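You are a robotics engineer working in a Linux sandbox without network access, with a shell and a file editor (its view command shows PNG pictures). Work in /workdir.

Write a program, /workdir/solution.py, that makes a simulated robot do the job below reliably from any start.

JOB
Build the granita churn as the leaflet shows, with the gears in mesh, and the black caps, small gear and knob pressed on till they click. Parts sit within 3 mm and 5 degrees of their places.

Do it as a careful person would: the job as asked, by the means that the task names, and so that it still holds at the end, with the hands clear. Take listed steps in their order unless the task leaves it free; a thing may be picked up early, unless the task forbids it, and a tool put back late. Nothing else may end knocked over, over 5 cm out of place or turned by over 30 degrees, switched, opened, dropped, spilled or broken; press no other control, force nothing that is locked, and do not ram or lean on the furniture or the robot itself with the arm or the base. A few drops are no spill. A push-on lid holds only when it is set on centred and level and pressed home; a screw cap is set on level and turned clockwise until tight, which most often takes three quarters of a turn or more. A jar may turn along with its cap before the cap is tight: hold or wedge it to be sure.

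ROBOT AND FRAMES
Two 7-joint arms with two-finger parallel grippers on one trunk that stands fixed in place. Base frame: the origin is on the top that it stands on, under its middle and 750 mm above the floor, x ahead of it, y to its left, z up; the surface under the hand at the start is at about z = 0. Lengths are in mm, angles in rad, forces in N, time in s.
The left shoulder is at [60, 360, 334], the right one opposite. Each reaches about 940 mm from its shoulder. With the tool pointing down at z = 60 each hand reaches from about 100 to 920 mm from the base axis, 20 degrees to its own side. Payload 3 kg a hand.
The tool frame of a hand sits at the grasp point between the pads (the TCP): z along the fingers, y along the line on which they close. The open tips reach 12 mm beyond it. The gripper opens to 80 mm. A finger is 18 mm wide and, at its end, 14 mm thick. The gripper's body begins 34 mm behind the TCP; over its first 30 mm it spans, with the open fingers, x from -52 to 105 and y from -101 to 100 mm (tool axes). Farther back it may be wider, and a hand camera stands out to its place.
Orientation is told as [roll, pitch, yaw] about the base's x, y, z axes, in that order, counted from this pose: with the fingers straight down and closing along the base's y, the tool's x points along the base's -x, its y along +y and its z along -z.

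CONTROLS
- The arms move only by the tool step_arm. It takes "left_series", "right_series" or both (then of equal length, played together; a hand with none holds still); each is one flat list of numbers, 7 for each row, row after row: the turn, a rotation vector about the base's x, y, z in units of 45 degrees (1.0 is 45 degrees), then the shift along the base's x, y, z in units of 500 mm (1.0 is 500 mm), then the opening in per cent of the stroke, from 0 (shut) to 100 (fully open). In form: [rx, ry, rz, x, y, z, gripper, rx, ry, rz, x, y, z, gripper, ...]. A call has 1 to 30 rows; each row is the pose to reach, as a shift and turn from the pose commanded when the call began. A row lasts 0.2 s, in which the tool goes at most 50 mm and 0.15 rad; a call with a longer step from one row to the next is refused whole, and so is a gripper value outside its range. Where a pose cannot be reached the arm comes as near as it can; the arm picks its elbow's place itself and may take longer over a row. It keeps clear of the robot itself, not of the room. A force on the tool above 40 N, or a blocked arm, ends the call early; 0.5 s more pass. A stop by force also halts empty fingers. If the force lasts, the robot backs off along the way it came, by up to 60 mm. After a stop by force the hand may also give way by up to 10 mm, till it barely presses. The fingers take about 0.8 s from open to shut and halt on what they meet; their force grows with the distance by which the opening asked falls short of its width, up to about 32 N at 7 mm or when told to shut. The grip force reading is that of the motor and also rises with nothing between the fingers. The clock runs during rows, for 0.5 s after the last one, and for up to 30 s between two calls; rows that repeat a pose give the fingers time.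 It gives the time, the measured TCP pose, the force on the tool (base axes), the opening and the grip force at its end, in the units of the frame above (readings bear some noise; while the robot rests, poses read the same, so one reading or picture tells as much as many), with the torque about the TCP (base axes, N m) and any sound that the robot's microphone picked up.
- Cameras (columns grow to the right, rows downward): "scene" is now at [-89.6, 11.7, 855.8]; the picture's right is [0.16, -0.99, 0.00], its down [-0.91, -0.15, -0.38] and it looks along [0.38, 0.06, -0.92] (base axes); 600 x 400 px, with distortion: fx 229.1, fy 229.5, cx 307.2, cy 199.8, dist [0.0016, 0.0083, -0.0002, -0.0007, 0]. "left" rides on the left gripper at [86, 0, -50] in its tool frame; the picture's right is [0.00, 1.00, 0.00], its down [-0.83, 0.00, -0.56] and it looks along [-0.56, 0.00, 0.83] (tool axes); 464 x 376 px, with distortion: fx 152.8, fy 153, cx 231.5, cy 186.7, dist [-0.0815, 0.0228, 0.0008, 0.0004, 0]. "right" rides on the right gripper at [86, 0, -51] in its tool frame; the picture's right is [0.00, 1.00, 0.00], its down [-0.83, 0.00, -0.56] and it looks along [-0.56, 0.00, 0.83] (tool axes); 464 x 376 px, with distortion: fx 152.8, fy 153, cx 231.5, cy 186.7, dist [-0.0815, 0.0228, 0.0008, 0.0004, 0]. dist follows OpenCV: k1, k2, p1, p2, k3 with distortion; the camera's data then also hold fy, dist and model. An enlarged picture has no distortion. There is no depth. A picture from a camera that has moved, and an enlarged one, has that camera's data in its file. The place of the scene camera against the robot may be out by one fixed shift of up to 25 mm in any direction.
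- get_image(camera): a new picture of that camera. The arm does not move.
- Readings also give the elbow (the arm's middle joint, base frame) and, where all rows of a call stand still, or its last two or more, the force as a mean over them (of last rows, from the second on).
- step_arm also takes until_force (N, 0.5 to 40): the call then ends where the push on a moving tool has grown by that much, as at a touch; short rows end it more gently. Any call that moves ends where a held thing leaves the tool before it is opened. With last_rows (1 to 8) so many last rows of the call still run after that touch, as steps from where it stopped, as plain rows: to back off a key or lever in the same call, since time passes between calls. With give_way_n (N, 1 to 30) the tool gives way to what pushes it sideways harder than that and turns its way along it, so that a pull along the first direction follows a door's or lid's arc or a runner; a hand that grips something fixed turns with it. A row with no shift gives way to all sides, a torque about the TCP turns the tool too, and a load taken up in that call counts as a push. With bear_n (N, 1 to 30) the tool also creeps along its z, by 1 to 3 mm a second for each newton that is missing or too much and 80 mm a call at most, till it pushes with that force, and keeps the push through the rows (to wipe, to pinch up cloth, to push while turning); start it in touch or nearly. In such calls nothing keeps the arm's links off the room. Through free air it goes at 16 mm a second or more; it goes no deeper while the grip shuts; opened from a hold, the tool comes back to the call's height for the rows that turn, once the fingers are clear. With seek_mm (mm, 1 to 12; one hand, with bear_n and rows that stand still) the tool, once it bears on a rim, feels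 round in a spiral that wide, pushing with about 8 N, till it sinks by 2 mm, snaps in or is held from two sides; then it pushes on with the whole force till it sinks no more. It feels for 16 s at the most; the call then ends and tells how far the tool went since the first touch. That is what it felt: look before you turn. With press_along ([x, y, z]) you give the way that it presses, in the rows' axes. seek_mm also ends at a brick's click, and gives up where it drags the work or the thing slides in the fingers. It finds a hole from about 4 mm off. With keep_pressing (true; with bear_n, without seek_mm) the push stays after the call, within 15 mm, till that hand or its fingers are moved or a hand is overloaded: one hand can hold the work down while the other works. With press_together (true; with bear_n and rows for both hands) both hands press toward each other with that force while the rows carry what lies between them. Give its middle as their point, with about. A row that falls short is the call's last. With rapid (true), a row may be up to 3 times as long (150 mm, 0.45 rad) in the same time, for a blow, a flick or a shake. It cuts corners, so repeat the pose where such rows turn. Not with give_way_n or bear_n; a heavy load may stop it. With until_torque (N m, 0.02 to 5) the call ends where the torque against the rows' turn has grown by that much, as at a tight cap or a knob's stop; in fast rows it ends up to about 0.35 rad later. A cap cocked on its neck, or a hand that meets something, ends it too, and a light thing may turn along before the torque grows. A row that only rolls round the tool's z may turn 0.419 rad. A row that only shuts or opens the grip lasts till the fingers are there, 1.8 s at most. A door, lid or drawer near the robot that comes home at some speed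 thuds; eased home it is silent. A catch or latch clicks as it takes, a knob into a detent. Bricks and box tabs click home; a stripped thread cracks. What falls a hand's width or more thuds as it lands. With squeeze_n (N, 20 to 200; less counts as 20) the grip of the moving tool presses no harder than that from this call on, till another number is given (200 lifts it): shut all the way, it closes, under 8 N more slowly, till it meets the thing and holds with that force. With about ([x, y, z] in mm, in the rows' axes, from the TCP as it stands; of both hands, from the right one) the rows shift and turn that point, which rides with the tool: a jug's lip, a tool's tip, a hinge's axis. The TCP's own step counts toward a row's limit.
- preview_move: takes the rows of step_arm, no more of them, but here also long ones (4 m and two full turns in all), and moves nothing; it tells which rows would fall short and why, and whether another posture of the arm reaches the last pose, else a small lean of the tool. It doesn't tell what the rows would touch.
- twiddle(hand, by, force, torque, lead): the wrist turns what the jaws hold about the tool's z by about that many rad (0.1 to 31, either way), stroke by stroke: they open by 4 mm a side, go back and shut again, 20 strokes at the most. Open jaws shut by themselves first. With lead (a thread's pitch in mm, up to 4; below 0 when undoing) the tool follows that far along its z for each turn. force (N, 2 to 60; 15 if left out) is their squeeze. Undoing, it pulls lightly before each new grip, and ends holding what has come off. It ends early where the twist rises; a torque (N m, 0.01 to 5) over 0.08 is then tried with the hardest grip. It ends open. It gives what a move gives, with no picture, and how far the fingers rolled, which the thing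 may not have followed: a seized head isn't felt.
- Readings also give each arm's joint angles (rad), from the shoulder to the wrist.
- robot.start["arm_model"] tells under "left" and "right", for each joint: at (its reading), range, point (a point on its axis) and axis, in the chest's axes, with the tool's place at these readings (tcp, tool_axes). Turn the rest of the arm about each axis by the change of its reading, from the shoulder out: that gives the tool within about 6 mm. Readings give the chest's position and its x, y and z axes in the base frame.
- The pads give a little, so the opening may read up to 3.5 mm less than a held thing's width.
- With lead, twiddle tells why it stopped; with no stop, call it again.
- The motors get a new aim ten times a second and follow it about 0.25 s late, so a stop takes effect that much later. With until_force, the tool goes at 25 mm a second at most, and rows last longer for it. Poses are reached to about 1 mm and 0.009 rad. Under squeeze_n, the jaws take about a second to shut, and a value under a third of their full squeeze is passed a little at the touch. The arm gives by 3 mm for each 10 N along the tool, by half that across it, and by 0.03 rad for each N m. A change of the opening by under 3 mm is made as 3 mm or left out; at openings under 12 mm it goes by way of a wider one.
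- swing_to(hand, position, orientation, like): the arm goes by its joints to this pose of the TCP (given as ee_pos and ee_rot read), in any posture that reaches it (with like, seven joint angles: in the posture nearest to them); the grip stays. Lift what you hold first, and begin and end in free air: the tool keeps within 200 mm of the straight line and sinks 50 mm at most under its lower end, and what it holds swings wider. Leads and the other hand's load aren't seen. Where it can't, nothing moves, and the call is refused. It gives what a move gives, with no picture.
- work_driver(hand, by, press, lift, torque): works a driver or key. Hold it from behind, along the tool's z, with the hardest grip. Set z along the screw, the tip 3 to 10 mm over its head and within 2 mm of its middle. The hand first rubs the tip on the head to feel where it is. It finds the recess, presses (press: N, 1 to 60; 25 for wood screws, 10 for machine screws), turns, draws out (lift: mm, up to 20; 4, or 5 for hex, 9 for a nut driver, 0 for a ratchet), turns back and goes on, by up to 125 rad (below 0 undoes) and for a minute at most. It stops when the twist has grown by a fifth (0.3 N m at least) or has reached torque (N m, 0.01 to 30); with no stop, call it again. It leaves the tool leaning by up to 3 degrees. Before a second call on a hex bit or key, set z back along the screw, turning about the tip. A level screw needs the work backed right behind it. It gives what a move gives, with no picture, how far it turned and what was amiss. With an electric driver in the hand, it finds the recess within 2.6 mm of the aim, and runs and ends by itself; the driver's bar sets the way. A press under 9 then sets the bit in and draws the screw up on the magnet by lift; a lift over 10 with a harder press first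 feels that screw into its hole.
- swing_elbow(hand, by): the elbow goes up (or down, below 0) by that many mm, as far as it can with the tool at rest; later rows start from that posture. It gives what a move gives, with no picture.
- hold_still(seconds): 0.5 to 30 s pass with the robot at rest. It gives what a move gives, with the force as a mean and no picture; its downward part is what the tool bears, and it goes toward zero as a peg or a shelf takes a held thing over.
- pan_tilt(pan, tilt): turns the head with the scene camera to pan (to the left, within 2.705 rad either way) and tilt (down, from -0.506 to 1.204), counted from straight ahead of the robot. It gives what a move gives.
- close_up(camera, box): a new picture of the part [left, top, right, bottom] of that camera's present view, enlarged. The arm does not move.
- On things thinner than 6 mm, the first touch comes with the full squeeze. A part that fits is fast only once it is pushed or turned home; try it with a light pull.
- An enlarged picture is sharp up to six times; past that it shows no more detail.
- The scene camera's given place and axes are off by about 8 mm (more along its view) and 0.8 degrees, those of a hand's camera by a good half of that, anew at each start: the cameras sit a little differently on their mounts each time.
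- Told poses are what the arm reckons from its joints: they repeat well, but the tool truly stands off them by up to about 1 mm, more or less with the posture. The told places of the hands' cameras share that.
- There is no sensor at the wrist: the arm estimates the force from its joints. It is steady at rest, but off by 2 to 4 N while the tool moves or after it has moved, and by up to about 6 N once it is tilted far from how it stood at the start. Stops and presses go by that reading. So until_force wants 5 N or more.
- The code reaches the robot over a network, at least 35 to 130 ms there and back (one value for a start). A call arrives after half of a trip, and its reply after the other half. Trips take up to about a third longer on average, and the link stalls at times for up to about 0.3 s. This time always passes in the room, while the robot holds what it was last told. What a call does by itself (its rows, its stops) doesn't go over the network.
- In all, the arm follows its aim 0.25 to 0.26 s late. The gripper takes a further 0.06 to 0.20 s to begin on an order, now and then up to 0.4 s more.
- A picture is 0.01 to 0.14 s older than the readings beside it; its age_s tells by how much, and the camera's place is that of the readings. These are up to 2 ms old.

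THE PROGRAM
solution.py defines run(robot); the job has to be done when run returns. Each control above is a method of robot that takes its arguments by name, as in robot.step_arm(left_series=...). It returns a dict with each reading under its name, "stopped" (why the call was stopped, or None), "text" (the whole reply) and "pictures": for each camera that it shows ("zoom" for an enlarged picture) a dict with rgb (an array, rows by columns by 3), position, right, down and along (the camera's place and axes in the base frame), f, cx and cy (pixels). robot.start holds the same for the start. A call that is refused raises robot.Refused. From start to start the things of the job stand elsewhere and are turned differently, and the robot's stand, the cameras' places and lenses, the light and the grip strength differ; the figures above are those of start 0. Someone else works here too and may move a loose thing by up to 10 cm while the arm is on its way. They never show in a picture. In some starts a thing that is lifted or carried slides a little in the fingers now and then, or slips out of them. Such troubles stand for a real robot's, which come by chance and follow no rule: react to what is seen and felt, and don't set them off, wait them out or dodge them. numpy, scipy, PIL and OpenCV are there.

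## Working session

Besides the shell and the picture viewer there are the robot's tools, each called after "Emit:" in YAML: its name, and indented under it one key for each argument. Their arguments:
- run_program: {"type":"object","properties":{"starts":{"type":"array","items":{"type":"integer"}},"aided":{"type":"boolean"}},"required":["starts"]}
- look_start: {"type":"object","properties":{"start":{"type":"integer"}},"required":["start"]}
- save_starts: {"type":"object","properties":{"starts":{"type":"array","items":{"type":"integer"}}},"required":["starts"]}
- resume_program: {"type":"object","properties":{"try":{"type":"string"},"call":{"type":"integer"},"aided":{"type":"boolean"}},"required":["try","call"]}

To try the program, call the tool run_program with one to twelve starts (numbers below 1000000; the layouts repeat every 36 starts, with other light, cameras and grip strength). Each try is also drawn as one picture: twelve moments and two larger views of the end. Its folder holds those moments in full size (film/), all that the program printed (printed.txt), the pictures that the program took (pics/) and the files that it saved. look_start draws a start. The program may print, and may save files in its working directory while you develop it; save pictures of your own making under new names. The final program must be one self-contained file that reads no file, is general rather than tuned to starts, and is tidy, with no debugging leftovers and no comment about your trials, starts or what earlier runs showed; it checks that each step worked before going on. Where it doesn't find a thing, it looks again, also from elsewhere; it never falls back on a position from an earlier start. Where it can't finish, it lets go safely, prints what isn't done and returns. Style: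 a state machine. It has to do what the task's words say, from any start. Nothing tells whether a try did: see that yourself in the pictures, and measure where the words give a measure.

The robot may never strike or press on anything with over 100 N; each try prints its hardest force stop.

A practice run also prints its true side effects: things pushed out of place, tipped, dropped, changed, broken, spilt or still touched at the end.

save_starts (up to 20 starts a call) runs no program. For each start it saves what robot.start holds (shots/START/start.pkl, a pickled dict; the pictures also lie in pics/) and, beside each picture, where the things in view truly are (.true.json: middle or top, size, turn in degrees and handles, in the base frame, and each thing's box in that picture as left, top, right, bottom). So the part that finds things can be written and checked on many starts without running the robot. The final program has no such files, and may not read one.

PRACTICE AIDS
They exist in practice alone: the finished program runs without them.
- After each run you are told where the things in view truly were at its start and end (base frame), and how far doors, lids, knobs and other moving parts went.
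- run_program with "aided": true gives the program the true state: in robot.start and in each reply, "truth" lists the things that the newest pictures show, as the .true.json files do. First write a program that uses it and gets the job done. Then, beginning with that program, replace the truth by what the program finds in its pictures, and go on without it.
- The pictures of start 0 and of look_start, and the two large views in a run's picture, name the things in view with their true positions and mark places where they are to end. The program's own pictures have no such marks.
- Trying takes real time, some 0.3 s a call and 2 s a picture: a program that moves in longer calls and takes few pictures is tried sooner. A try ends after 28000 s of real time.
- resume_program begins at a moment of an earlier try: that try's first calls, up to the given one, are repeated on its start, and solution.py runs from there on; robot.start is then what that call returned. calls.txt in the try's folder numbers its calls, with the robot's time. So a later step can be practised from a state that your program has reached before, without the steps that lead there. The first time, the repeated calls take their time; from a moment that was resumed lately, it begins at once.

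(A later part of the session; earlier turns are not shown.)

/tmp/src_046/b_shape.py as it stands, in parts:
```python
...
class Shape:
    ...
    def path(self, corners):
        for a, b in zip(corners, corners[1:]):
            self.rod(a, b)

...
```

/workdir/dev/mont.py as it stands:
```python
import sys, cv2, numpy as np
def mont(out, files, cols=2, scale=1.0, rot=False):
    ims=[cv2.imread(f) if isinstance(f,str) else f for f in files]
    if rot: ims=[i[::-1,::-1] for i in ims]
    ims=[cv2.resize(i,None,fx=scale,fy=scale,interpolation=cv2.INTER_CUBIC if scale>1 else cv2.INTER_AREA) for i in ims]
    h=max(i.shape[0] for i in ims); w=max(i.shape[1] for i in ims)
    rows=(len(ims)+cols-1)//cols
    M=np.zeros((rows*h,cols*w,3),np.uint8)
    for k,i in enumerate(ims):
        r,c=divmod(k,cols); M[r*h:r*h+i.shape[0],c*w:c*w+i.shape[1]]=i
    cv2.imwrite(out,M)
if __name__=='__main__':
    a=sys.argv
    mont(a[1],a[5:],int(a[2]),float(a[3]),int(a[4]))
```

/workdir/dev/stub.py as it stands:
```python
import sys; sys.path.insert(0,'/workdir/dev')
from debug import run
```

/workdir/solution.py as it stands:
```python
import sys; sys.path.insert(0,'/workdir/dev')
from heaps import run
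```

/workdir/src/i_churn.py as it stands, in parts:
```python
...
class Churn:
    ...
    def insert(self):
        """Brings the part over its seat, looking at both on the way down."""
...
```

```bash
cd /workdir && cp dev/stub.py solution.py && echo "chiller pack,chiller pack,can,paddle,lid,cap,small gear,large gear" > dev/drops.txt && cat dev/lib.py | head -30 && python3 -c "
import sys; sys.path.insert(0,'dev')
import debug; print('ok')"
```

```text
import glob,sys,pickle
sys.path.insert(0,'/workdir/dev')
for _f in sorted(glob.glob('/workdir/src/*.py')):
    exec(compile(open(_f).read(),_f,'exec'))
from mont import mont
def tool_of(state,h):
    T=np.eye(4);T[:3,:3]=Rotation.from_euler('xyz',state[h+'_ee_rot']).as_matrix();T=T@POINTING_DOWN;T[:3,3]=state[h+'_ee_pos'];return T
def overlay(view,items,scale=1,flip=True,spacing=4,text=''):
    im=(255*(view.rgb[:,:,::-1]/255.)**0.75).astype(np.uint8)
    im=cv2.resize(im,None,fx=scale,fy=scale,interpolation=cv2.INTER_CUBIC)
    for shape,pose in items:
        pts,n,ex=visible_edges(shape,pose,view,spacing)
        for u,e in zip((view.project(carry(pose,pts))+0.5)*scale-0.5,ex):
            cv2.circle(im,(int(round(u[0]*16)),int(round(u[1]*16))),10,(255,0,255) if e.any() else (0,255,0),-1,cv2.LINE_AA,4)
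    if flip: im=im[::-1,::-1].copy()
    if text: cv2.putText(im,text,(3,14),0,0.5,(0,255,0),1)
    return im
def ba(build,dims,free_dims,poses,obs,mounts,pose_free=(0,1,5),reaches=(12,8,5,3,2,2,1.5),verbose=True,mount_sig=(5,5,5,.01,.01,.01),view_sig=None):
    """obs: (view, told camera pose, mount key or None, pose index). dims measured with poses and mounts."""
    dims=dict(dims);poses=[p.copy() for p in poses];mounts=dict(mounts)
    fm=[k for k in mounts if mount_sig is not None]
    tot={k:np.zeros(6) for k in mounts}
    vo=[np.zeros(6) for o in obs]
    for reach in reaches:
        n=len(free_dims)+len(poses)*len(pose_free)+6*len(fm);n0=n
        if view_sig is not None: n+=6*len(obs)
        J=[];r=[];w=[];vi=[]
        shape=build(dims); alt=[build({**dims,k:dims[k]+1e-3}) for k in free_dims]
        for io,(v,told,mk,pi) in enumerate(obs):
            v.pose=nudged(told@mounts[mk],vo[io]);pose=poses[pi]
ok
```

Emit:
run_program:
  starts: [182,185,186,188,189]
  aided: true

```text
start 182: the program ran to its end; ended at 1732 s after 1108 calls; force stops 0; side effects: none; picture: runs/049_start182/film.png
truly, at the start (base frame, mm): churn stand middle [355.0, -149.0, 82.0], turned -89.0 degrees; chiller pack middle [583.0, 131.0, 47.0], turned -162.0 degrees; chiller pack middle [252.0, 112.0, 47.0], turned -174.0 degrees; chiller pack middle [503.0, -194.0, 47.0], turned -83.0 degrees; chiller pack middle [491.0, -90.0, 47.0], turned -114.0 degrees; freezing can middle [366.0, 80.0, 53.0], turned 109.0 degrees; churn paddle middle [362.0, -325.0, 75.0], turned -174.0 degrees; can lid middle [151.0, 10.0, 14.0], turned 65.0 degrees; gear bridge middle [140.0, -188.0, 13.0], turned -116.0 degrees; large gear middle [380.0, -441.0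, 13.0], turned -98.0 degrees; locking cap middle [244.0, -215.0, 9.0], turned 105.0 degrees; locking cap middle [288.0, -333.0, 9.0], turned -85.0 degrees; small gear middle [260.0, -534.0, 11.0], turned -143.0 degrees; crank knob middle [271.0, -458.0, 9.0], turned -35.0 degrees; leaflet middle [632.0, -129.0, 133.0], turned -90.0 degrees; granita pot middle [280.0, -715.0, 28.0], turned -90.0 degrees
truly, at the end (base frame, mm): churn stand middle [330.0, -118.0, 82.0], turned -96.0 degrees; chiller pack middle [323.0, -174.0, 59.0], turned 174.0 degrees; chiller pack middle [274.0, -112.0, 59.0], turned 84.0 degrees; chiller pack middle [336.0, -63.0, 59.0], turned -6.0 degrees; chiller pack middle [386.0, -123.0, 59.0], turned -96.0 degrees; freezing can middle [329.0, -118.0, 65.0], turned 91.0 degrees; can lid middle [330.0, -117.0, 124.0], turned 3.0 degrees; gear bridge middle [330.0, -117.0, 153.0], turned -96.0 degrees; large gear middle [325.0, -153.0, 164.0], turned -93.0 degrees; locking cap middle [334.0, -230.0, 9.0], turned 110.0 degrees; locking cap middle [340.0, -33.0, 159.0], turned 68.0 degrees; small gear middle [329.0, -117.0, 162.0], turned -67.0 degrees; crank knob middle [310.0, -153.0, 180.0], turned 42.0 degrees
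carry: forced drop
carry: forced drop
carry: forced drop
/workdir/src/i_churn.py:824: UserWarning: Gimbal lock detected. Setting third angle to zero since it is not possible to uniquely determine all angles.
  mark, rest, spot = identify(lead, views)
carry: forced drop
carry: forced drop
carry: forced drop
grasp: the cap is not where it was
grasp: the right hand was stopped on its way
approach: the cap is not where it was
carry: forced drop
carry: forced drop
The churn is built.
real 1025 cpu 262 MB 909

start 185: the program ran to its end; ended at 123 s after 87 calls; force stops 0; side effects: gc pack3 is still touched; picture: runs/049_start185/film.png
truly, at the start (base frame, mm): churn stand middle [411.0, 3.0, 82.0], turned -110.0 degrees; chiller pack middle [412.0, 161.0, 47.0], turned -164.0 degrees; chiller pack middle [267.0, 331.0, 47.0], turned -34.0 degrees; chiller pack middle [184.0, 250.0, 47.0], turned -100.0 degrees; chiller pack middle [403.0, 371.0, 47.0], turned 153.0 degrees; freezing can middle [452.0, 258.0, 53.0], turned -128.0 degrees; churn paddle middle [365.0, -291.0, 75.0], turned 28.0 degrees; can lid middle [304.0, 217.0, 14.0], turned -3.0 degrees; gear bridge middle [265.0, 18.0, 13.0], turned -90.0 degrees; large gear middle [168.0, 82.0, 13.0], turned 47.0 degrees; locking cap middle [262.0, -314.0, 9.0], turned -159.0 degrees; locking cap middle [137.0, -276.0, 9.0], turned -134.0 degrees; small gear middle [81.0, -97.0, 11.0], turned 135.0 degrees; crank knob middle [256.0, -215.0, 9.0], turned -159.0 degrees; leaflet middle [632.0, 20.0, 133.0], turned -90.0 degrees; press spindle middle [425.0, 435.0, 31.0], turned -90.0 degrees
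truly, at the end (base frame, mm): churn stand middle [411.0, 3.0, 82.0], turned -110.0 degrees; chiller pack middle [412.0, 161.0, 47.0], turned -164.0 degrees; chiller pack middle [267.0, 331.0, 47.0], turned -34.0 degrees; chiller pack middle [184.0, 250.0, 47.0], turned -100.0 degrees; chiller pack middle [403.0, 370.0, 176.0], turned 153.0 degrees; freezing can middle [452.0, 258.0, 53.0], turned -128.0 degrees; churn paddle middle [365.0, -291.0, 75.0], turned 28.0 degrees; can lid middle [304.0, 217.0, 14.0], turned -3.0 degrees; gear bridge middle [265.0, 18.0, 13.0], turned -90.0 degrees; large gear middle [168.0, 82.0, 13.0], turned 47.0 degrees; locking cap middle [262.0, -314.0, 9.0], turned -159.0 degrees; locking cap middle [137.0, -276.0, 9.0], turned -134.0 degrees; small gear middle [81.0, -97.0, 11.0], turned 135.0 degrees; crank knob middle [256.0, -215.0, 9.0], turned -159.0 degrees; press spindle middle [425.0, 435.0, 31.0], turned -90.0 degrees; oak stave middle [340.0, 464.0, 47.0], turned -90.0 degrees
carry: the right arm fell short of its pose
Traceback (most recent call last):
  File "/workdir/dev/debug.py", line 164, in run
    if robot.start.get('clock',1)==0 and 'arm_model' in robot.start: Churn(robot).run()
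                                                                     ~~~~~~~~~~~~~~~~^^
  File "/workdir/src/i_churn.py", line 50, in run
    state = state()
  File "/workdir/dev/debug.py", line 152, in carry_
    if self.part.kind.name in drops and self.hand.pose[2,3]<self.retreat[0]-3:
                                                            ~~~~~~~~~~~~^^^
TypeError: 'NoneType' object is not subscriptable
real 126 cpu 31 MB 342

start 186: the program ran to its end; ended at 2091 s after 1270 calls; force stops 0; side effects: none; picture: runs/049_start186/film.png
truly, at the start (base frame, mm): churn stand middle [369.0, -380.0, 82.0], turned -90.0 degrees; chiller pack middle [106.0, -135.0, 47.0], turned 127.0 degrees; chiller pack middle [455.0, -60.0, 47.0], turned 160.0 degrees; chiller pack middle [350.0, -25.0, 47.0], turned -11.0 degrees; chiller pack middle [147.0, -223.0, 47.0], turned 119.0 degrees; freezing can middle [433.0, -175.0, 53.0], turned -66.0 degrees; can lid middle [253.0, -181.0, 14.0], turned 106.0 degrees; gear bridge middle [245.0, -380.0, 13.0], turned -90.0 degrees; large gear middle [487.0, -384.0, 13.0], turned -100.0 degrees; locking cap middle [155.0, -432.0, 9.0], turned -52.0 degrees; locking cap middle [331.0, -568.0, 9.0], turned -99.0 degrees; small gear middle [459.0, -568.0, 11.0], turned 6.0 degrees; crank knob middle [158.0, -298.0, 9.0], turned -62.0 degrees; press spindle middle [425.0, 35.0, 31.0], turned -90.0 degrees; handwheel middle [515.0, 60.0, 9.0], turned -90.0 degrees; spindle holder middle [425.0, 35.0, 15.0], turned -90.0 degrees
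truly, at the end (base frame, mm): churn stand middle [283.0, -321.0, 82.0], turned -87.0 degrees; chiller pack middle [288.0, -377.0, 59.0], turned 3.0 degrees; chiller pack middle [282.0, -265.0, 59.0], turned 3.0 degrees; chiller pack middle [229.0, -325.0, 59.0], turned 93.0 degrees; chiller pack middle [341.0, -319.0, 59.0], turned 93.0 degrees; freezing can middle [285.0, -322.0, 65.0], turned -5.0 degrees; can lid middle [284.0, -322.0, 124.0], turned 141.0 degrees; gear bridge middle [284.0, -322.0, 153.0], turned -87.0 degrees; large gear middle [286.0, -359.0, 164.0], turned -88.0 degrees; locking cap middle [288.0, -406.0, 159.0], turned -50.0 degrees; locking cap middle [280.0, -236.0, 159.0], turned 51.0 degrees; small gear middle [285.0, -322.0, 162.0], turned 155.0 degrees; crank knob middle [158.0, -298.0, 9.0], turned -62.0 degrees
carry: forced drop
carry: forced drop
approach: the chiller pack is not where it was
carry: the left hand has lost its load
carry: forced drop
carry: forced drop
carry: the left hand has lost its load
carry: forced drop
carry: forced drop
/workdir/src/i_churn.py:824: UserWarning: Gimbal lock detected. Setting third angle to zero since it is not possible to uniquely determine all angles.
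  mark, rest, spot = identify(lead, views)
carry: forced drop
carry: the right hand has lost its load
trim_margins: there is no clear way to take the small gear
carry: the left hand has lost its load
carry: forced drop
tug: the right hand was stopped on its way
carry: the right hand has lost its load
trim_margins: there is no clear way to take the knob
trim_margins: there is no clear way to take the knob
trim_margins: there is no clear way to take the knob
trim_margins: there is no clear way to take the knob
trim_margins: there is no clear way to take the knob
trim_margins: there is no clear way to take the knob
Not done: knob
real 1303 cpu 420 MB 809

start 188: the program ran to its end; ended at 2080 s after 1338 calls; force stops 0; side effects: none; picture: runs/049_start188/film.png
truly, at the start (base frame, mm): churn stand middle [407.0, -56.0, 82.0], turned 165.0 degrees; chiller pack middle [343.0, 285.0, 47.0], turned -135.0 degrees; chiller pack middle [198.0, 293.0, 47.0], turned -117.0 degrees; chiller pack middle [281.0, 87.0, 47.0], turned -170.0 degrees; chiller pack middle [421.0, 243.0, 47.0], turned 91.0 degrees; freezing can middle [398.0, 119.0, 53.0], turned 107.0 degrees; churn paddle middle [465.0, -275.0, 75.0], turned -176.0 degrees; can lid middle [171.0, 140.0, 14.0], turned 63.0 degrees; gear bridge middle [171.0, -35.0, 13.0], turned 100.0 degrees; large gear middle [510.0, -377.0, 13.0], turned -93.0 degrees; locking cap middle [67.0, -241.0, 9.0], turned 105.0 degrees; locking cap middle [298.0, -490.0, 9.0], turned 112.0 degrees; small gear middle [365.0, -198.0, 11.0], turned 150.0 degrees; crank knob middle [316.0, -266.0, 9.0], turned -71.0 degrees; leaflet middle [632.0, -80.0, 133.0], turned -90.0 degrees; press spindle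 middle [425.0, 335.0, 31.0], turned -90.0 degrees
truly, at the end (base frame, mm): churn stand middle [407.0, -56.0, 82.0], turned 165.0 degrees; chiller pack middle [421.0, -2.0, 59.0], turned -15.0 degrees; chiller pack middle [352.0, -43.0, 59.0], turned 76.0 degrees; chiller pack middle [392.0, -111.0, 59.0], turned -15.0 degrees; chiller pack middle [462.0, -71.0, 59.0], turned 75.0 degrees; freezing can middle [407.0, -56.0, 65.0], turned 167.0 degrees; churn paddle middle [406.0, -57.0, 91.0], turned 76.0 degrees; can lid middle [407.0, -57.0, 124.0], turned 78.0 degrees; gear bridge middle [406.0, -57.0, 153.0], turned 165.0 degrees; large gear middle [370.0, -48.0, 164.0], turned 168.0 degrees; locking cap middle [325.0, -36.0, 159.0], turned -59.0 degrees; locking cap middle [489.0, -78.0, 159.0], turned -91.0 degrees; small gear middle [406.0, -57.0, 162.0], turned 165.0 degrees; crank knob middle [373.0, -33.0, 180.0], turned 73.0 degrees
carry: forced drop
carry: forced drop
/workdir/src/i_churn.py:50: UserWarning: Gimbal lock detected. Setting third angle to zero since it is not possible to uniquely determine all angles.
  state = state()
/workdir/src/f_hand.py:137: UserWarning: Gimbal lock detected. Setting third angle to zero since it is not possible to uniquely determine all angles.
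  if all(self.swing(joints) or self.glide(joints) for joints in postures):
lower: the left hand has lost its load
carry: the left hand has lost its load
carry: forced drop
/workdir/src/i_churn.py:824: UserWarning: Gimbal lock detected. Setting third angle to zero since it is not possible to uniquely determine all angles.
  mark, rest, spot = identify(lead, views)
carry: forced drop
carry: forced drop
carry: the left hand has lost its load
carry: forced drop
/workdir/src/h_survey.py:160: UserWarning: Gimbal lock detected. Setting third angle to zero since it is not possible to uniquely determine all angles.
  found.append(anyhow(kind, views, near, 35, [lead.pose]))
lower: the cap did not go in
retake: the right hand was stopped on its way
check: the cap is not on its seat
approach: the cap is not where it was
carry: forced drop
grasp: the large gear is not where it was
carry: forced drop
The churn is built.
real 1276 cpu 253 MB 1022

start 189: the program ran to its end; ended at 598 s after 403 calls; force stops 0; side effects: none; picture: runs/049_start189/film.png
truly, at the start (base frame, mm): churn stand middle [410.0, 18.0, 82.0], turned -75.0 degrees; chiller pack middle [427.0, 297.0, 47.0], turned 116.0 degrees; chiller pack middle [138.0, 34.0, 47.0], turned -134.0 degrees; chiller pack middle [388.0, 213.0, 47.0], turned -82.0 degrees; chiller pack middle [451.0, 189.0, 47.0], turned -66.0 degrees; freezing can middle [549.0, 323.0, 53.0], turned 106.0 degrees; churn paddle middle [472.0, -339.0, 75.0], turned 69.0 degrees; can lid middle [132.0, 203.0, 14.0], turned 19.0 degrees; gear bridge middle [245.0, 0.0, 13.0], turned -68.0 degrees; large gear middle [415.0, -154.0, 13.0], turned 13.0 degrees; locking cap middle [386.0, -329.0, 9.0], turned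 -118.0 degrees; locking cap middle [234.0, -194.0, 9.0], turned 52.0 degrees; small gear middle [232.0, -129.0, 11.0], turned 11.0 degrees; crank knob middle [88.0, -39.0, 9.0], turned -60.0 degrees; leaflet middle [622.0, 30.0, 133.0], turned -91.0 degrees; granita pot middle [280.0, -565.0, 28.0], turned -90.0 degrees
truly, at the end (base frame, mm): churn stand middle [410.0, 18.0, 82.0], turned -75.0 degrees; chiller pack middle [396.0, 72.0, 59.0], turned 15.0 degrees; chiller pack middle [465.0, 33.0, 59.0], turned 105.0 degrees; chiller pack middle [426.0, -36.0, 59.0], turned 14.0 degrees; chiller pack middle [357.0, 4.0, 59.0], turned -75.0 degrees; freezing can middle [695.0, 416.0, 42.0], turned -2.0 degrees; churn paddle middle [472.0, -339.0, 75.0], turned 69.0 degrees; can lid middle [132.0, 203.0, 14.0], turned 19.0 degrees; gear bridge middle [245.0, 0.0, 13.0], turned -68.0 degrees; large gear middle [415.0, -154.0, 13.0], turned 13.0 degrees; locking cap middle [386.0, -329.0, 9.0], turned -118.0 degrees; locking cap middle [234.0, -194.0, 9.0], turned 52.0 degrees; small gear middle [232.0, -129.0, 11.0], turned 11.0 degrees; crank knob middle [88.0, -39.0, 9.0], turned -60.0 degrees
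carry: the right hand has lost its load
carry: forced drop
/workdir/src/h_survey.py:160: UserWarning: Gimbal lock detected. Setting third angle to zero since it is not possible to uniquely determine all angles.
  found.append(anyhow(kind, views, near, 35, [lead.pose]))
/workdir/src/i_churn.py:824: UserWarning: Gimbal lock detected. Setting third angle to zero since it is not possible to uniquely determine all angles.
  mark, rest, spot = identify(lead, views)
carry: forced drop
trim_margins: there is no clear way to take the can
trim_margins: there is no clear way to take the can
trim_margins: there is no clear way to take the can
trim_margins: there is no clear way to take the can
trim_margins: there is no clear way to take the can
Not done: can, paddle, lid, bridge, cap, cap, small gear, large gear, knob
real 391 cpu 105 MB 709
```

```bash
cd /workdir && grep -nE "STATE (choose|check|recover|seek|inspect|retake|push_home|tug|release|press)|TROUBLE|FORCED|local|NEW|plan |heard|identify" runs/049_start182/log.txt | awk -F: '{print}' | sed -n '/ 8 cap\| 8 bridge/,$p' | cut -c1-230 | head -120
```

```text
980:1096.6 STATE choose 8 bridge calls 724
981:1096.6      plan cap left cost 3.9 grasp 19 0.0 fetch 2.21 [ 288. -334.   14.    0.    0. -135.] bring 1.69 [ 327. -215.  164.    0.    0.   31.] cpu 5.8
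994:1119.5 FORCED DROP cap
995:1121.4    step_ l (3, [-10.1, -4.9, 30.0], 31)  -> [278.8, -337.5, 153.3] F [3.4, -2.1, -1.0] gap 31.1  {'heard': 'thud'}
996:1121.4 STATE recover 8 cap calls 736
1000:1122.7 STATE seek 8 cap calls 737
1010:1141.0 STATE inspect 8 cap calls 748
1016:1155.8      identify cap 3 0.8 (0, '', array([ 288.31, -333.96,    0.  ,    0.  ,    0.  ,    0.  ])) mine [ 288.3 -334.     9. ] true [288.0, -334.0, 9.0] yaw -88.0 tilt 0 z [0.0, 18.0]
1017:1155.8 STATE choose 8 cap calls 756
1018:1155.8      plan cap left cost 3.88 grasp 19 0.0 fetch 2.19 [ 288. -334.   14.    0.    0. -135.] bring 1.69 [ 327. -215.  164.    0.    0.   31.] cpu 5.8
1062:1201.6 STATE press 8 cap calls 784
1063:1204.2    step_ l (11, [-0.0, -0.0, -12.2], 0) {'until_force': 16} -> [327.3, -215.9, 164.3] F [3.3, -0.9, 2.8] gap 19.2 stopped in row 10 (left hand): TOUCH {'heard': 'snap'}
1064:1204.2 STATE release 8 cap calls 785
1068:1207.5 STATE check 8 cap calls 788
1071:1209.6      NEW locking cap [327.0, -216.0, 159.0] 78.0 0 was [[244, -215, 9], [288, -333, 9]]
1077:1217.6      local cap [ 85.15  -0.03 150.66   0.     0.   120.  ] merit 1 mine [ 327.  -215.3  159.5] true [327.0, -216.0, 159.0] yaw 78.0 tilt 0 z [150.0, 168.0]
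1078:1217.6 STATE choose 9 cap calls 795
1080:1217.6 STATE tug 9 chiller pack calls 795
1091:1264.5 STATE seek_stand 9 chiller pack calls 806
1094:1266.9      NEW churn stand [341.0, -106.0, 82.0] -84.0 0 was [[355, -149, 82], [325, -131, 82]]
1095:1266.9      NEW chiller pack [347.0, -163.0, 59.0] -174.0 0 was 
1096:1266.9      NEW chiller pack [286.0, -113.0, 59.0] 97.0 0 was 
1097:1266.9      NEW chiller pack [336.0, -52.0, 59.0] 6.0 0 was 
1098:1266.9      NEW chiller pack [397.0, -100.0, 59.0] -85.0 0 was 
1099:1266.9      NEW freezing can [341.0, -107.0, 65.0] 103.0 0 was [[480, 96, 42], [437, 101, 42], [321, 99, 53], [325, -130, 65]]
1100:1266.9      NEW churn paddle [342.0, -108.0, 91.0] 95.0 0 was [[362, -325, 75], [279, -444, 27], [320, 80, 75], [326, -131, 91]]
1101:1266.9      NEW can lid [341.0, -109.0, 124.0] 15.0 0 was [[151, 10, 14], [145, 8, 14], [326, -131, 124]]
1102:1266.9      NEW gear bridge [341.0, -107.0, 153.0] -84.0 0 was [[140, -188, 13], [326, -131, 153]]
1103:1266.9      NEW locking cap [351.0, -191.0, 159.0] 82.0 0 was [[244, -215, 9], [288, -333, 9], [327, -216, 159]]
1112:1275.8 STATE choose 9 chiller pack calls 815
1113:1275.8      plan cap left cost 4.6 grasp 19 0.0 fetch 2.93 [ 244. -216.   14.    0.    0.    0.] bring 1.68 [333. -21. 164.   0.   0.   6.] cpu 1.4
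1120:1287.0      NEW locking cap [334.0, -230.0, 9.0] 110.0 0 was [[244, -215, 9], [288, -333, 9], [327, -216, 159], [351, -191, 159]]
1122:1287.0 TROUBLE the cap is not where it was
1123:1287.0 STATE recover 9 cap calls 821
1128:1290.0 STATE seek 9 cap calls 823
1136:1301.7 STATE inspect 9 cap calls 832
1155:1314.4      identify cap 3 0.67 (0, '', array([ 333.15, -230.41,    0.  ,    0.  ,    0.  ,  170.73])) mine [ 333.1 -230.4    9. ] true [334.0, -230.0, 9.0] yaw 110.0 tilt 0 z [0.0, 18.0]
1156:1314.4 STATE choose 9 cap calls 840
1157:1314.4      plan cap right cost 6.15 grasp 19 2.2 fetch 4.08 [ 334. -232.   17.    0.   46.  -49.] bring 1.76 [ 321. -281.   17.    0.   46.  -40.] cpu 8.7
1163:1336.2      NEW chiller pack [344.0, -165.0, 59.0] -176.0 0 was 
1164:1336.2      NEW chiller pack [396.0, -104.0, 59.0] -86.0 0 was 
1165:1336.2      NEW locking cap [346.0, -193.0, 159.0] 80.0 0 was [[288, -333, 9], [327, -216, 159], [351, -191, 159], [334, -230, 9]]
1170:1342.0 TROUBLE the right hand was stopped on its way
1171:1342.0 STATE recover 9 cap calls 848
1173:1344.8    step_ r (4, [-1.2, 0.1, 79.4], 28)  -> [333.1, -231.8, 146.8] F [-2.5, 2.0, -0.2] gap 28.1  {'heard': 'pop'}
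1175:1344.8 STATE choose 9 cap calls 850
1176:1344.8      plan cap left cost 6.67 grasp 19 1.0 fetch 4.35 [ 335. -232.   16.    0.   23.  -54.] bring 2.02 [ 321. -281.   16.    0.   23.  -45.] cpu 10.1
1181:1363.0      NEW churn stand [330.0, -118.0, 82.0] -96.0 0 was [[355, -149, 82], [325, -131, 82], [341, -106, 82]]
1182:1363.0      NEW chiller pack [323.0, -174.0, 59.0] 174.0 0 was 
1183:1363.0      NEW chiller pack [274.0, -112.0, 59.0] 84.0 0 was 
1184:1363.0      NEW chiller pack [336.0, -63.0, 59.0] -6.0 0 was 
1185:1363.0      NEW chiller pack [386.0, -123.0, 59.0] -96.0 0 was 
1186:1363.0      NEW freezing can [329.0, -118.0, 65.0] 91.0 0 was [[437, 101, 42], [321, 99, 53], [325, -130, 65], [341, -107, 65]]
1187:1363.0      NEW churn paddle [330.0, -118.0, 91.0] 83.0 0 was [[279, -444, 27], [320, 80, 75], [326, -131, 91], [342, -108, 91]]
1188:1363.0      NEW can lid [330.0, -117.0, 124.0] 2.0 0 was [[151, 10, 14], [145, 8, 14], [326, -131, 124], [341, -109, 124]]
1189:1363.0      NEW gear bridge [331.0, -118.0, 153.0] -96.0 0 was [[140, -188, 13], [326, -131, 153], [341, -107, 153]]
1190:1363.0      NEW locking cap [321.0, -202.0, 161.0] 72.0 0 was [[327, -216, 159], [351, -191, 159], [334, -230, 9], [346, -193, 159]]
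1192:1363.0 TROUBLE the cap is not where it was
1193:1363.0 STATE recover 9 cap calls 855
1197:1365.3 STATE seek 9 cap calls 856
1216:1375.2 STATE inspect 9 cap calls 863
1233:1386.3      identify cap 3 0.76 (0, 'PROPPED', array([ 321.18, -201.73,  151.46,   -1.1 ,   -0.47,  -48.95])) mine [ 321.2 -201.6  160.4] true [321.0, -202.0, 161.0] yaw 72.0 tilt 0 z [152.0, 170.0]
1234:1386.3 STATE choose 9 cap calls 869
1235:1386.3      plan cap left cost 2.51 grasp 19 0.0 fetch 0.83 [ 321. -201.  165.   -1.    1.   11.] bring 1.68 [333. -21. 164.   0.   0.   6.] cpu 0.9
1267:1418.5 STATE press 9 cap calls 893
1268:1421.1    step_ l (11, [-0.0, -0.0, -12.2], 0) {'until_force': 16} -> [339.5, -32.9, 164.0] F [4.4, -1.7, 2.3] gap 18.9 stopped in row 10 (left hand): TOUCH {'heard': 'snap'}
1269:1421.1 STATE release 9 cap calls 894
1273:1424.5 STATE check 9 cap calls 897
1276:1426.9      NEW locking cap [340.0, -33.0, 159.0] 68.0 0 was 
1283:1431.0      local cap [-84.62  -0.38 150.98   0.     0.    30.  ] merit 1 mine [339.4 -32.6 159.8] true [340.0, -33.0, 159.0] yaw 68.0 tilt 0 z [150.0, 168.0]
1284:1431.0 STATE choose 10 cap calls 905
1285:1431.0      plan small gear right cost 2.57 grasp 16 1.0 fetch 1.59 [ 261. -536.   27.   -0.   23.  -45.] bring 0.68 [ 332. -116.  178.    0.   23.   39.] cpu 3.0
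1301:1454.5 FORCED DROP small gear
1303:1455.7 STATE recover 10 small gear calls 920
1308:1458.3 STATE seek 10 small gear calls 922
1311:1461.7      NEW small gear [256.0, -537.0, 11.0] -147.0 0 was [[260, -534, 11]]
1315:1468.4 STATE inspect 10 small gear calls 929
1320:1493.2      identify small gear 3 0.83 (0, '', array([ 254.95, -538.29,    0.  ,    0.  ,    0.  ,    3.08])) mine [ 254.9 -538.3   11. ] true [256.0, -537.0, 11.0] yaw -147.0 tilt 0 z [0.0, 22.0]
1321:1493.2 STATE choose 10 small gear calls 936
1322:1493.2      plan small gear right cost 2.27 grasp 16 1.0 fetch 1.59 [ 256. -539.   27.    0.   23.  -42.] bring 0.68 [ 332. -116.  178.    0.   23.   39.] cpu 2.9
1364:1530.5 STATE press 10 small gear calls 962
1365:1532.7    step_ r (11, [-0.0, -0.0, -12.6], 0) {'until_force': 16} -> [331.5, -116.5, 177.8] F [-5.3, 0.4, -2.0] gap 15.9 stopped in row 8 (right hand): TOUCH {'heard': 'snap'}
1366:1532.7 STATE release 10 small gear calls 963
1370:1535.8 STATE check 10 small gear calls 966
1373:1538.4      NEW small gear [329.0, -117.0, 162.0] -67.0 0 was [[260, -534, 11], [256, -537, 11]]
1379:1541.2      local small gear [ -0.35  -1.79 151.49   0.     0.   121.58] merit 1 mine [ 328.6 -117.2  162.2] true [329.0, -117.0, 162.0] yaw -67.0 tilt 0 z [151.0, 173.0]
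1380:1541.2 STATE choose 11 small gear calls 973
1381:1541.2      plan large gear right cost 1.85 grasp 50 1.0 fetch 1.33 [ 380. -440.   16.    0.   23.   60.] bring 0.52 [ 327. -153.  167.    0.   23.   73.] cpu 2.5
1385:1546.4 STATE replan 11 large gear calls 976
1386:1546.4 STATE choose 11 large gear calls 976
1387:1546.4      plan large gear right cost 2.12 grasp 50 0.5 fetch 1.45 [ 381. -439.   15.    0.   11.   77.] bring 0.66 [ 327. -154.  166.    0.   11.   73.] cpu 2.6
1391:1551.0 STATE replan 11 large gear calls 979
1392:1551.0 STATE choose 11 large gear calls 979
1393:1551.0      plan large gear right cost 1.99 grasp 50 0.5 fetch 1.33 [ 380. -440.   15.    0.   11.   68.] bring 0.66 [ 327. -154.  166.    0.   11.   73.] cpu 2.2
1406:1567.4 FORCED DROP large gear
1407:1568.6    step_ r (3, [-5.2, 1.6, 30.0], 62)  -> [374.6, -439.1, 153.2] F [-4.2, -0.5, 0.1] gap 62.2  {'heard': 'thud'}
1408:1568.6 STATE recover 11 large gear calls 991
1412:1570.0 STATE seek 11 large gear calls 992
1415:1572.9      NEW large gear [378.0, -438.0, 13.0] -100.0 0 was [[380, -441, 13]]
1432:1579.6 STATE inspect 11 large gear calls 999
1436:1598.2      identify large gear 3 0.82 (0, '', array([ 378.04, -437.65,    0.  ,    0.  ,    0.  ,  169.71])) mine [ 378.  -437.6   13. ] true [378.0, -438.0, 13.0] yaw -100.0 tilt 0 z [0.0, 26.0]
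1437:1598.2 STATE choose 11 large gear calls 1005
1438:1598.2      plan large gear right cost 1.98 grasp 50 1.0 fetch 1.47 [ 379. -436.   16.   -0.   23.   65.] bring 0.52 [ 327. -153.  167.    0.   23.   73.] cpu 2.1
1469:1628.9 STATE press 11 large gear calls 1030
1471:1630.7 STATE release 11 large gear calls 1031
1475:1634.0 STATE check 11 large gear calls 1034
1478:1636.6      NEW large gear [326.0, -153.0, 164.0] -93.0 0 was [[380, -441, 13], [378, -438, 13]]
1484:1639.3      local large gear [ 36.04  -0.52 151.83   0.     0.   -85.9 ] merit 1 mine [ 326.  -153.5  164.5] true [326.0, -153.0, 164.0] yaw -93.0 tilt 0 z [151.0, 177.0]
1485:1639.3 STATE choose 12 large gear calls 1041
1486:1639.3      plan knob right cost 10.41 grasp 18 6.0 fetch 9.44 [ 269. -459.   15.   -0.   11.  144.] bring 0.97 [279.  60.  15.   0.  11. 150.] cpu 2.1
1516:1679.2 STATE choose 12 knob calls 1068
1517:1679.2      plan knob right cost 2.17 grasp 18 0.4 fetch 0.89 [276.  62.  16.   0.  37. 150.] bring 1.28 [ 316. -149.  184.   -0.  -51. -141.] cpu 0.2
1521:1682.4      NEW crank knob [280.0, 60.0, 9.0] -30.0 87 was [[271, -458, 9]]
1553:1709.3 STATE press 12 knob calls 1095
1554:1711.5    step_ r (11, [-0.0, -0.0, -12.4], 0) {'until_force': 16} -> [315.4, -148.4, 185.3] F [-4.9, 1.6, 2.4] gap 17.4 stopped in row 8 (right hand): TOUCH {'heard': 'snap'}
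1555:1711.5 STATE release 12 knob calls 1096
1559:1714.8 STATE check 12 knob calls 1099
1562:1718.0      NEW crank knob [310.0, -153.0, 180.0] 42.0 0 was [[271, -458, 9], [280, 60, 9]]
1568:1725.9      local knob [ 37.37 -16.68 163.47   0.     0.   -45.  ] merit 1 mine [ 309.7 -153.1  179.6] true [310.0, -153.0, 180.0] yaw 42.0 tilt 0 z [163.0, 196.0]
1569:1725.9 STATE choose 13 knob calls 1106
```

```bash
cd /workdir && sed -n 1078,1234p runs/049_start182/log.txt | grep -v "NEW chiller\|fit fit_\|edges" | cut -c1-260
```

```text
1217.6 STATE choose 9 cap calls 795
1217.6 STATE make_room 9 cap calls 795
1217.6 STATE tug 9 chiller pack calls 795
1246.8    swing l   -> [381.1, -128.5, 230.7] F [3.1, -0.6, 0.1] gap 79.9  
1247.8    step_ l (1, [0.0, 0.0, 0.0], 78)  -> [381.1, -128.5, 230.7] F [3.0, -0.6, 0.0] gap 79.9  
1252.2    step_ l (4, [0.4, -0.1, -94.6], 78) {'until_force': 16.0} -> [382.0, -128.5, 136.8] F [3.1, -0.1, 1.8] gap 79.9  
1254.0    step_ l (6, [-0.5, -0.1, -30.7], 78) {'until_force': 8.0} -> [381.6, -128.8, 105.7] F [2.6, -1.0, 0.5] gap 79.9  
1255.1    step_ l (2, [-0.1, 0.2, -4.6], 78)  -> [381.2, -128.7, 101.1] F [1.9, -0.1, 1.7] gap 79.9  
1256.8    step_ l (1, [0.0, 0.0, 0.0], 0)  -> [381.1, -128.8, 101.1] F [2.1, -0.4, 1.7] gap 65.9  
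1260.4    step_ l (15, [21.0, 36.4, 1.0], 0) {'until_force': 34} -> [398.0, -99.2, 104.7] F [-5.5, -18.2, 3.2] gap 65.9  
1261.9    step_ l (1, [0.0, 0.0, 0.0], 75)  -> [398.0, -99.5, 104.4] F [2.4, -2.3, 0.8] gap 75.8  
1263.1    step_ l (3, [0.0, 0.0, 31.7], 75)  -> [402.0, -92.3, 133.9] F [4.3, 0.4, -0.8] gap 75.8  
1264.5    step_ l (4, [0.5, 0.1, 97.2], 75)  -> [402.4, -91.5, 231.2] F [3.7, -1.3, -1.1] gap 75.8  
1264.5 STATE seek_stand 9 chiller pack calls 806
1265.6    step_ l (1, [0.0, 0.0, 0.0], 80)  -> [402.4, -91.8, 231.2] F [3.8, -1.4, -0.9] gap 79.5  
1266.9    swing l   -> [341.2, -101.0, 380.4] F [2.6, -2.3, -0.4] gap 79.5  
1266.9      NEW churn stand [341.0, -106.0, 82.0] -84.0 0 was [[355, -149, 82], [325, -131, 82]]
1266.9      NEW freezing can [341.0, -107.0, 65.0] 103.0 0 was [[480, 96, 42], [437, 101, 42], [321, 99, 53], [325, -130, 65]]
1266.9      NEW churn paddle [342.0, -108.0, 91.0] 95.0 0 was [[362, -325, 75], [279, -444, 27], [320, 80, 75], [326, -131, 91]]
1266.9      NEW can lid [341.0, -109.0, 124.0] 15.0 0 was [[151, 10, 14], [145, 8, 14], [326, -131, 124]]
1266.9      NEW gear bridge [341.0, -107.0, 153.0] -84.0 0 was [[140, -188, 13], [326, -131, 153]]
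1266.9      NEW locking cap [351.0, -191.0, 159.0] 82.0 0 was [[244, -215, 9], [288, -333, 9], [327, -216, 159]]
1269.2    swing l   -> [324.7, -84.4, 472.3] F [5.1, -0.4, -1.0] gap 79.5  
1271.3    swing l   -> [341.6, -100.3, 380.4] F [2.5, -1.8, -0.6] gap 79.5  
1273.7    swing l   -> [324.7, -82.6, 479.3] F [2.2, -0.8, -0.1] gap 79.5  
1275.8    swing l   -> [341.3, -100.6, 379.6] F [4.3, -1.4, 1.9] gap 79.5  
1275.8      cand stand [(0.42, 0, [342, -106, 96]), (0.19, 0, [338, -64, 96])]
1275.8      fit sight_stand [-0.01  0.01 -0.02  0.    0.    0.01] 0.93
1275.8 STATE resume 9 chiller pack calls 815
1275.8 STATE choose 9 chiller pack calls 815
1275.8      plan cap left cost 4.6 grasp 19 0.0 fetch 2.93 [ 244. -216.   14.    0.    0.    0.] bring 1.68 [333. -21. 164.   0.   0.   6.] cpu 1.4
1275.8 STATE approach 9 cap calls 815
1281.1    swing l   -> [244.2, -215.7, 143.7] F [4.5, -1.0, -0.1] gap 79.5  
1281.1      settle [0.5  1.16 0.  ] at [ 244.59 -214.4     0.  ] 0.81
1281.1 STATE grasp 9 cap calls 818
1282.6    step_ l (1, [0.0, 0.0, 0.0], 31)  -> [244.2, -215.8, 143.7] F [5.0, -1.0, 0.1] gap 31.4  
1287.0    step_ l (4, [0.4, 1.4, -94.8], 31) {'until_force': 16.0} -> [243.9, -214.1, 49.0] F [1.2, -0.1, 0.1] gap 31.4  
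1287.0      NEW locking cap [334.0, -230.0, 9.0] 110.0 0 was [[244, -215, 9], [288, -333, 9], [327, -216, 159], [351, -191, 159]]
1287.0      settle [1. 2. 0.] at [ 245.59 -212.4     0.  ] 0.0
1287.0 TROUBLE the cap is not where it was
1287.0 STATE recover 9 cap calls 821
1288.5    step_ l (1, [0.0, 0.0, 0.0], 28)  -> [243.8, -213.9, 48.9] F [1.2, -0.1, 0.1] gap 28.1  
1290.0    step_ l (4, [0.3, -1.7, 95.0], 28)  -> [244.7, -215.3, 144.3] F [3.7, 0.6, -2.5] gap 28.1  
1290.0 STATE resume 9 cap calls 823
1290.0 STATE start_search 9 cap calls 823
1290.0 STATE seek 9 cap calls 823
1291.7    step_ l (1, [0.0, 0.0, 0.0], 80)  -> [244.4, -215.8, 144.3] F [2.2, -0.3, -1.3] gap 79.5  
1293.0    swing l   -> [281.0, -187.7, 231.4] F [2.2, -1.8, -1.2] gap 79.5  
1294.0    swing l   -> [244.4, -214.6, 300.1] F [6.1, -0.8, -1.1] gap 79.5  
1297.0    swing l   -> [278.1, -182.8, 295.7] F [1.4, -0.1, -0.6] gap 79.5  
1299.2    swing l   -> [245.2, -214.0, 299.8] F [4.2, 0.5, -1.1] gap 79.5  
1301.7    swing l   -> [204.9, -111.9, 336.5] F [4.7, -1.4, -0.1] gap 79.5  
1301.7      cand cap [(0.86, 0, [334, -229, 0]), (0.66, 1, [333, -229, 167]), (0.61, 2, [334, -229, 0]), (0.52, 1, [354, -26, 95]), (0.5, 1, [367, -14, -36]), (0.44, 0, [370, -11, 0]), (0.42, 2, [369, -13, 0])]
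1301.7 STATE inspect 9 cap calls 832
1305.6    swing l   -> [415.6, -155.0, 184.7] F [2.6, -1.6, 1.2] gap 79.5  
1309.1    swing l   -> [361.4, -212.6, 391.4] F [4.2, -2.2, -0.5] gap 79.5  
1310.9    swing l   -> [294.5, -332.8, 184.2] F [4.1, -0.4, 0.4] gap 79.5  
1312.8    swing l   -> [328.7, -298.0, 122.3] F [2.8, -0.3, -0.7] gap 79.5  
1314.4    swing l   -> [433.2, -278.5, 185.5] F [3.3, -1.4, -1.2] gap 79.5  
1314.4      anyhow 0.67 0  [ 333.15 -230.41    0.      0.      0.    170.73]
1314.4      identify cap 3 0.67 (0, '', array([ 333.15, -230.41,    0.  ,    0.  ,    0.  ,  170.73])) mine [ 333.1 -230.4    9. ] true [334.0, -230.0, 9.0] yaw 110.0 tilt 0 z [0.0, 18.0]
1314.4 STATE choose 9 cap calls 840
1314.4      plan cap right cost 6.15 grasp 19 2.2 fetch 4.08 [ 334. -232.   17.    0.   46.  -49.] bring 1.76 [ 321. -281.   17.    0.   46.  -40.] cpu 8.7
1314.4 STATE approach 9 cap calls 840
1329.0    swing l   -> [316.5, -218.0, 457.2] F [2.8, -0.8, 1.2] gap 79.5  
1331.5    swing l   -> [480.0, 204.4, 576.5] F [3.1, -2.0, -0.7] gap 79.5  
1333.9    swing l   -> [259.1, 490.0, 620.3] F [4.9, -0.6, -0.5] gap 79.5  
1336.2    swing r   -> [340.0, -233.1, 150.8] F [7.1, -3.6, 0.2] gap 79.9  
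1336.2      NEW locking cap [346.0, -193.0, 159.0] 80.0 0 was [[288, -333, 9], [327, -216, 159], [351, -191, 159], [334, -230, 9]]
1336.2      settle [0.85 1.03 0.  ] at [ 334.48 -230.5   -54.27] 0.95
1336.2 STATE grasp 9 cap calls 846
1337.8    step_ r (1, [0.0, 0.0, 0.0], 31)  -> [336.0, -232.3, 147.4] F [3.5, 1.8, 1.5] gap 31.8  
1342.0    step_ r (4, [-0.3, 0.4, -95.6], 31) {'until_force': 16.0} -> [334.7, -231.9, 67.3] F [-1.9, -0.2, 1.6] gap 31.1 stopped in row 4 (right hand): TOUCH 
1342.0 TROUBLE the right hand was stopped on its way
1342.0 STATE recover 9 cap calls 848
1343.3    step_ r (1, [0.0, 0.0, 0.0], 28)  -> [335.5, -231.9, 67.4] F [1.7, 1.0, -0.9] gap 28.5  
1344.8    step_ r (4, [-1.2, 0.1, 79.4], 28)  -> [333.1, -231.8, 146.8] F [-2.5, 2.0, -0.2] gap 28.1  {'heard': 'pop'}
1344.8 STATE resume 9 cap calls 850
1344.8 STATE choose 9 cap calls 850
1344.8      plan cap left cost 6.67 grasp 19 1.0 fetch 4.35 [ 335. -232.   16.    0.   23.  -54.] bring 2.02 [ 321. -281.   16.    0.   23.  -45.] cpu 10.1
1344.8 STATE approach 9 cap calls 850
1357.3    swing r   -> [279.8, -560.2, 599.7] F [-4.4, 2.2, 0.2] gap 27.8  
1360.2    swing l   -> [543.1, 202.7, 482.3] F [2.6, -0.8, 0.9] gap 79.5  
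1363.0    swing l   -> [336.1, -231.2, 146.5] F [3.3, -0.3, -0.3] gap 79.5  
1363.0      NEW churn stand [330.0, -118.0, 82.0] -96.0 0 was [[355, -149, 82], [325, -131, 82], [341, -106, 82]]
1363.0      NEW freezing can [329.0, -118.0, 65.0] 91.0 0 was [[437, 101, 42], [321, 99, 53], [325, -130, 65], [341, -107, 65]]
1363.0      NEW churn paddle [330.0, -118.0, 91.0] 83.0 0 was [[279, -444, 27], [320, 80, 75], [326, -131, 91], [342, -108, 91]]
1363.0      NEW can lid [330.0, -117.0, 124.0] 2.0 0 was [[151, 10, 14], [145, 8, 14], [326, -131, 124], [341, -109, 124]]
1363.0      NEW gear bridge [331.0, -118.0, 153.0] -96.0 0 was [[140, -188, 13], [326, -131, 153], [341, -107, 153]]
1363.0      NEW locking cap [321.0, -202.0, 161.0] 72.0 0 was [[327, -216, 159], [351, -191, 159], [334, -230, 9], [346, -193, 159]]
1363.0      settle [-0.24  8.34  0.  ] at [ 341.11 -225.43  -54.27] 0.09
1363.0 TROUBLE the cap is not where it was
1363.0 STATE recover 9 cap calls 855
1365.3    step_ l (1, [0.0, 0.0, 0.0], 28)  -> [334.8, -232.0, 146.6] F [4.2, -0.1, -0.3] gap 28.1  
1365.3 STATE resume 9 cap calls 856
1365.3 STATE start_search 9 cap calls 856
1365.3 STATE seek 9 cap calls 856
1366.8    step_ l (1, [0.0, 0.0, 0.0], 80)  -> [334.8, -231.9, 146.5] F [4.1, -0.2, -0.3] gap 79.5  
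1368.4    swing l   -> [334.1, -230.0, 299.9] F [2.6, -0.7, -1.7] gap 79.5  
1371.0    swing l   -> [333.9, -230.3, 300.0] F [4.5, -1.5, 0.4] gap 79.5  
1375.2    swing l   -> [334.7, -230.6, 300.6] F [3.0, -0.6, -0.2] gap 79.5  
1375.2      cand cap [(0.57, 0, [334, -230, 0]), (0.46, 2, [334, -230, 0]), (0.42, 1, [334, -230, -34]), (0.29, 1, [344, -230, -94]), (0.27, 1, [391, -150, -88]), (0.26, 1, [361, -152, -164]), (0.25, 1, [301, -153, 16])]
1375.2      anyhow 0.73 0 PROPPED [ 321.23 -201.66  151.13   -0.25   -0.16  -38.8 ]
1375.2 STATE inspect 9 cap calls 863
1379.6    swing l   -> [320.5, -202.1, 299.8] F [3.3, -2.3, -1.0] gap 79.5  
1382.2    swing l   -> [321.0, -202.2, 299.3] F [3.4, -0.8, 0.5] gap 79.5  
1386.3    swing l   -> [320.7, -202.6, 299.3] F [2.4, -0.7, 0.1] gap 79.5  
1386.3      anyhow 0.76 0 PROPPED [ 321.18 -201.73  151.46   -1.1    -0.47  -48.95]
1386.3      identify cap 3 0.76 (0, 'PROPPED', array([ 321.18, -201.73,  151.46,   -1.1 ,   -0.47,  -48.95])) mine [ 321.2 -201.6  160.4] true [321.0, -202.0, 161.0] yaw 72.0 tilt 0 z [152.0, 170.0]
1386.3 STATE choose 9 cap calls 869
```

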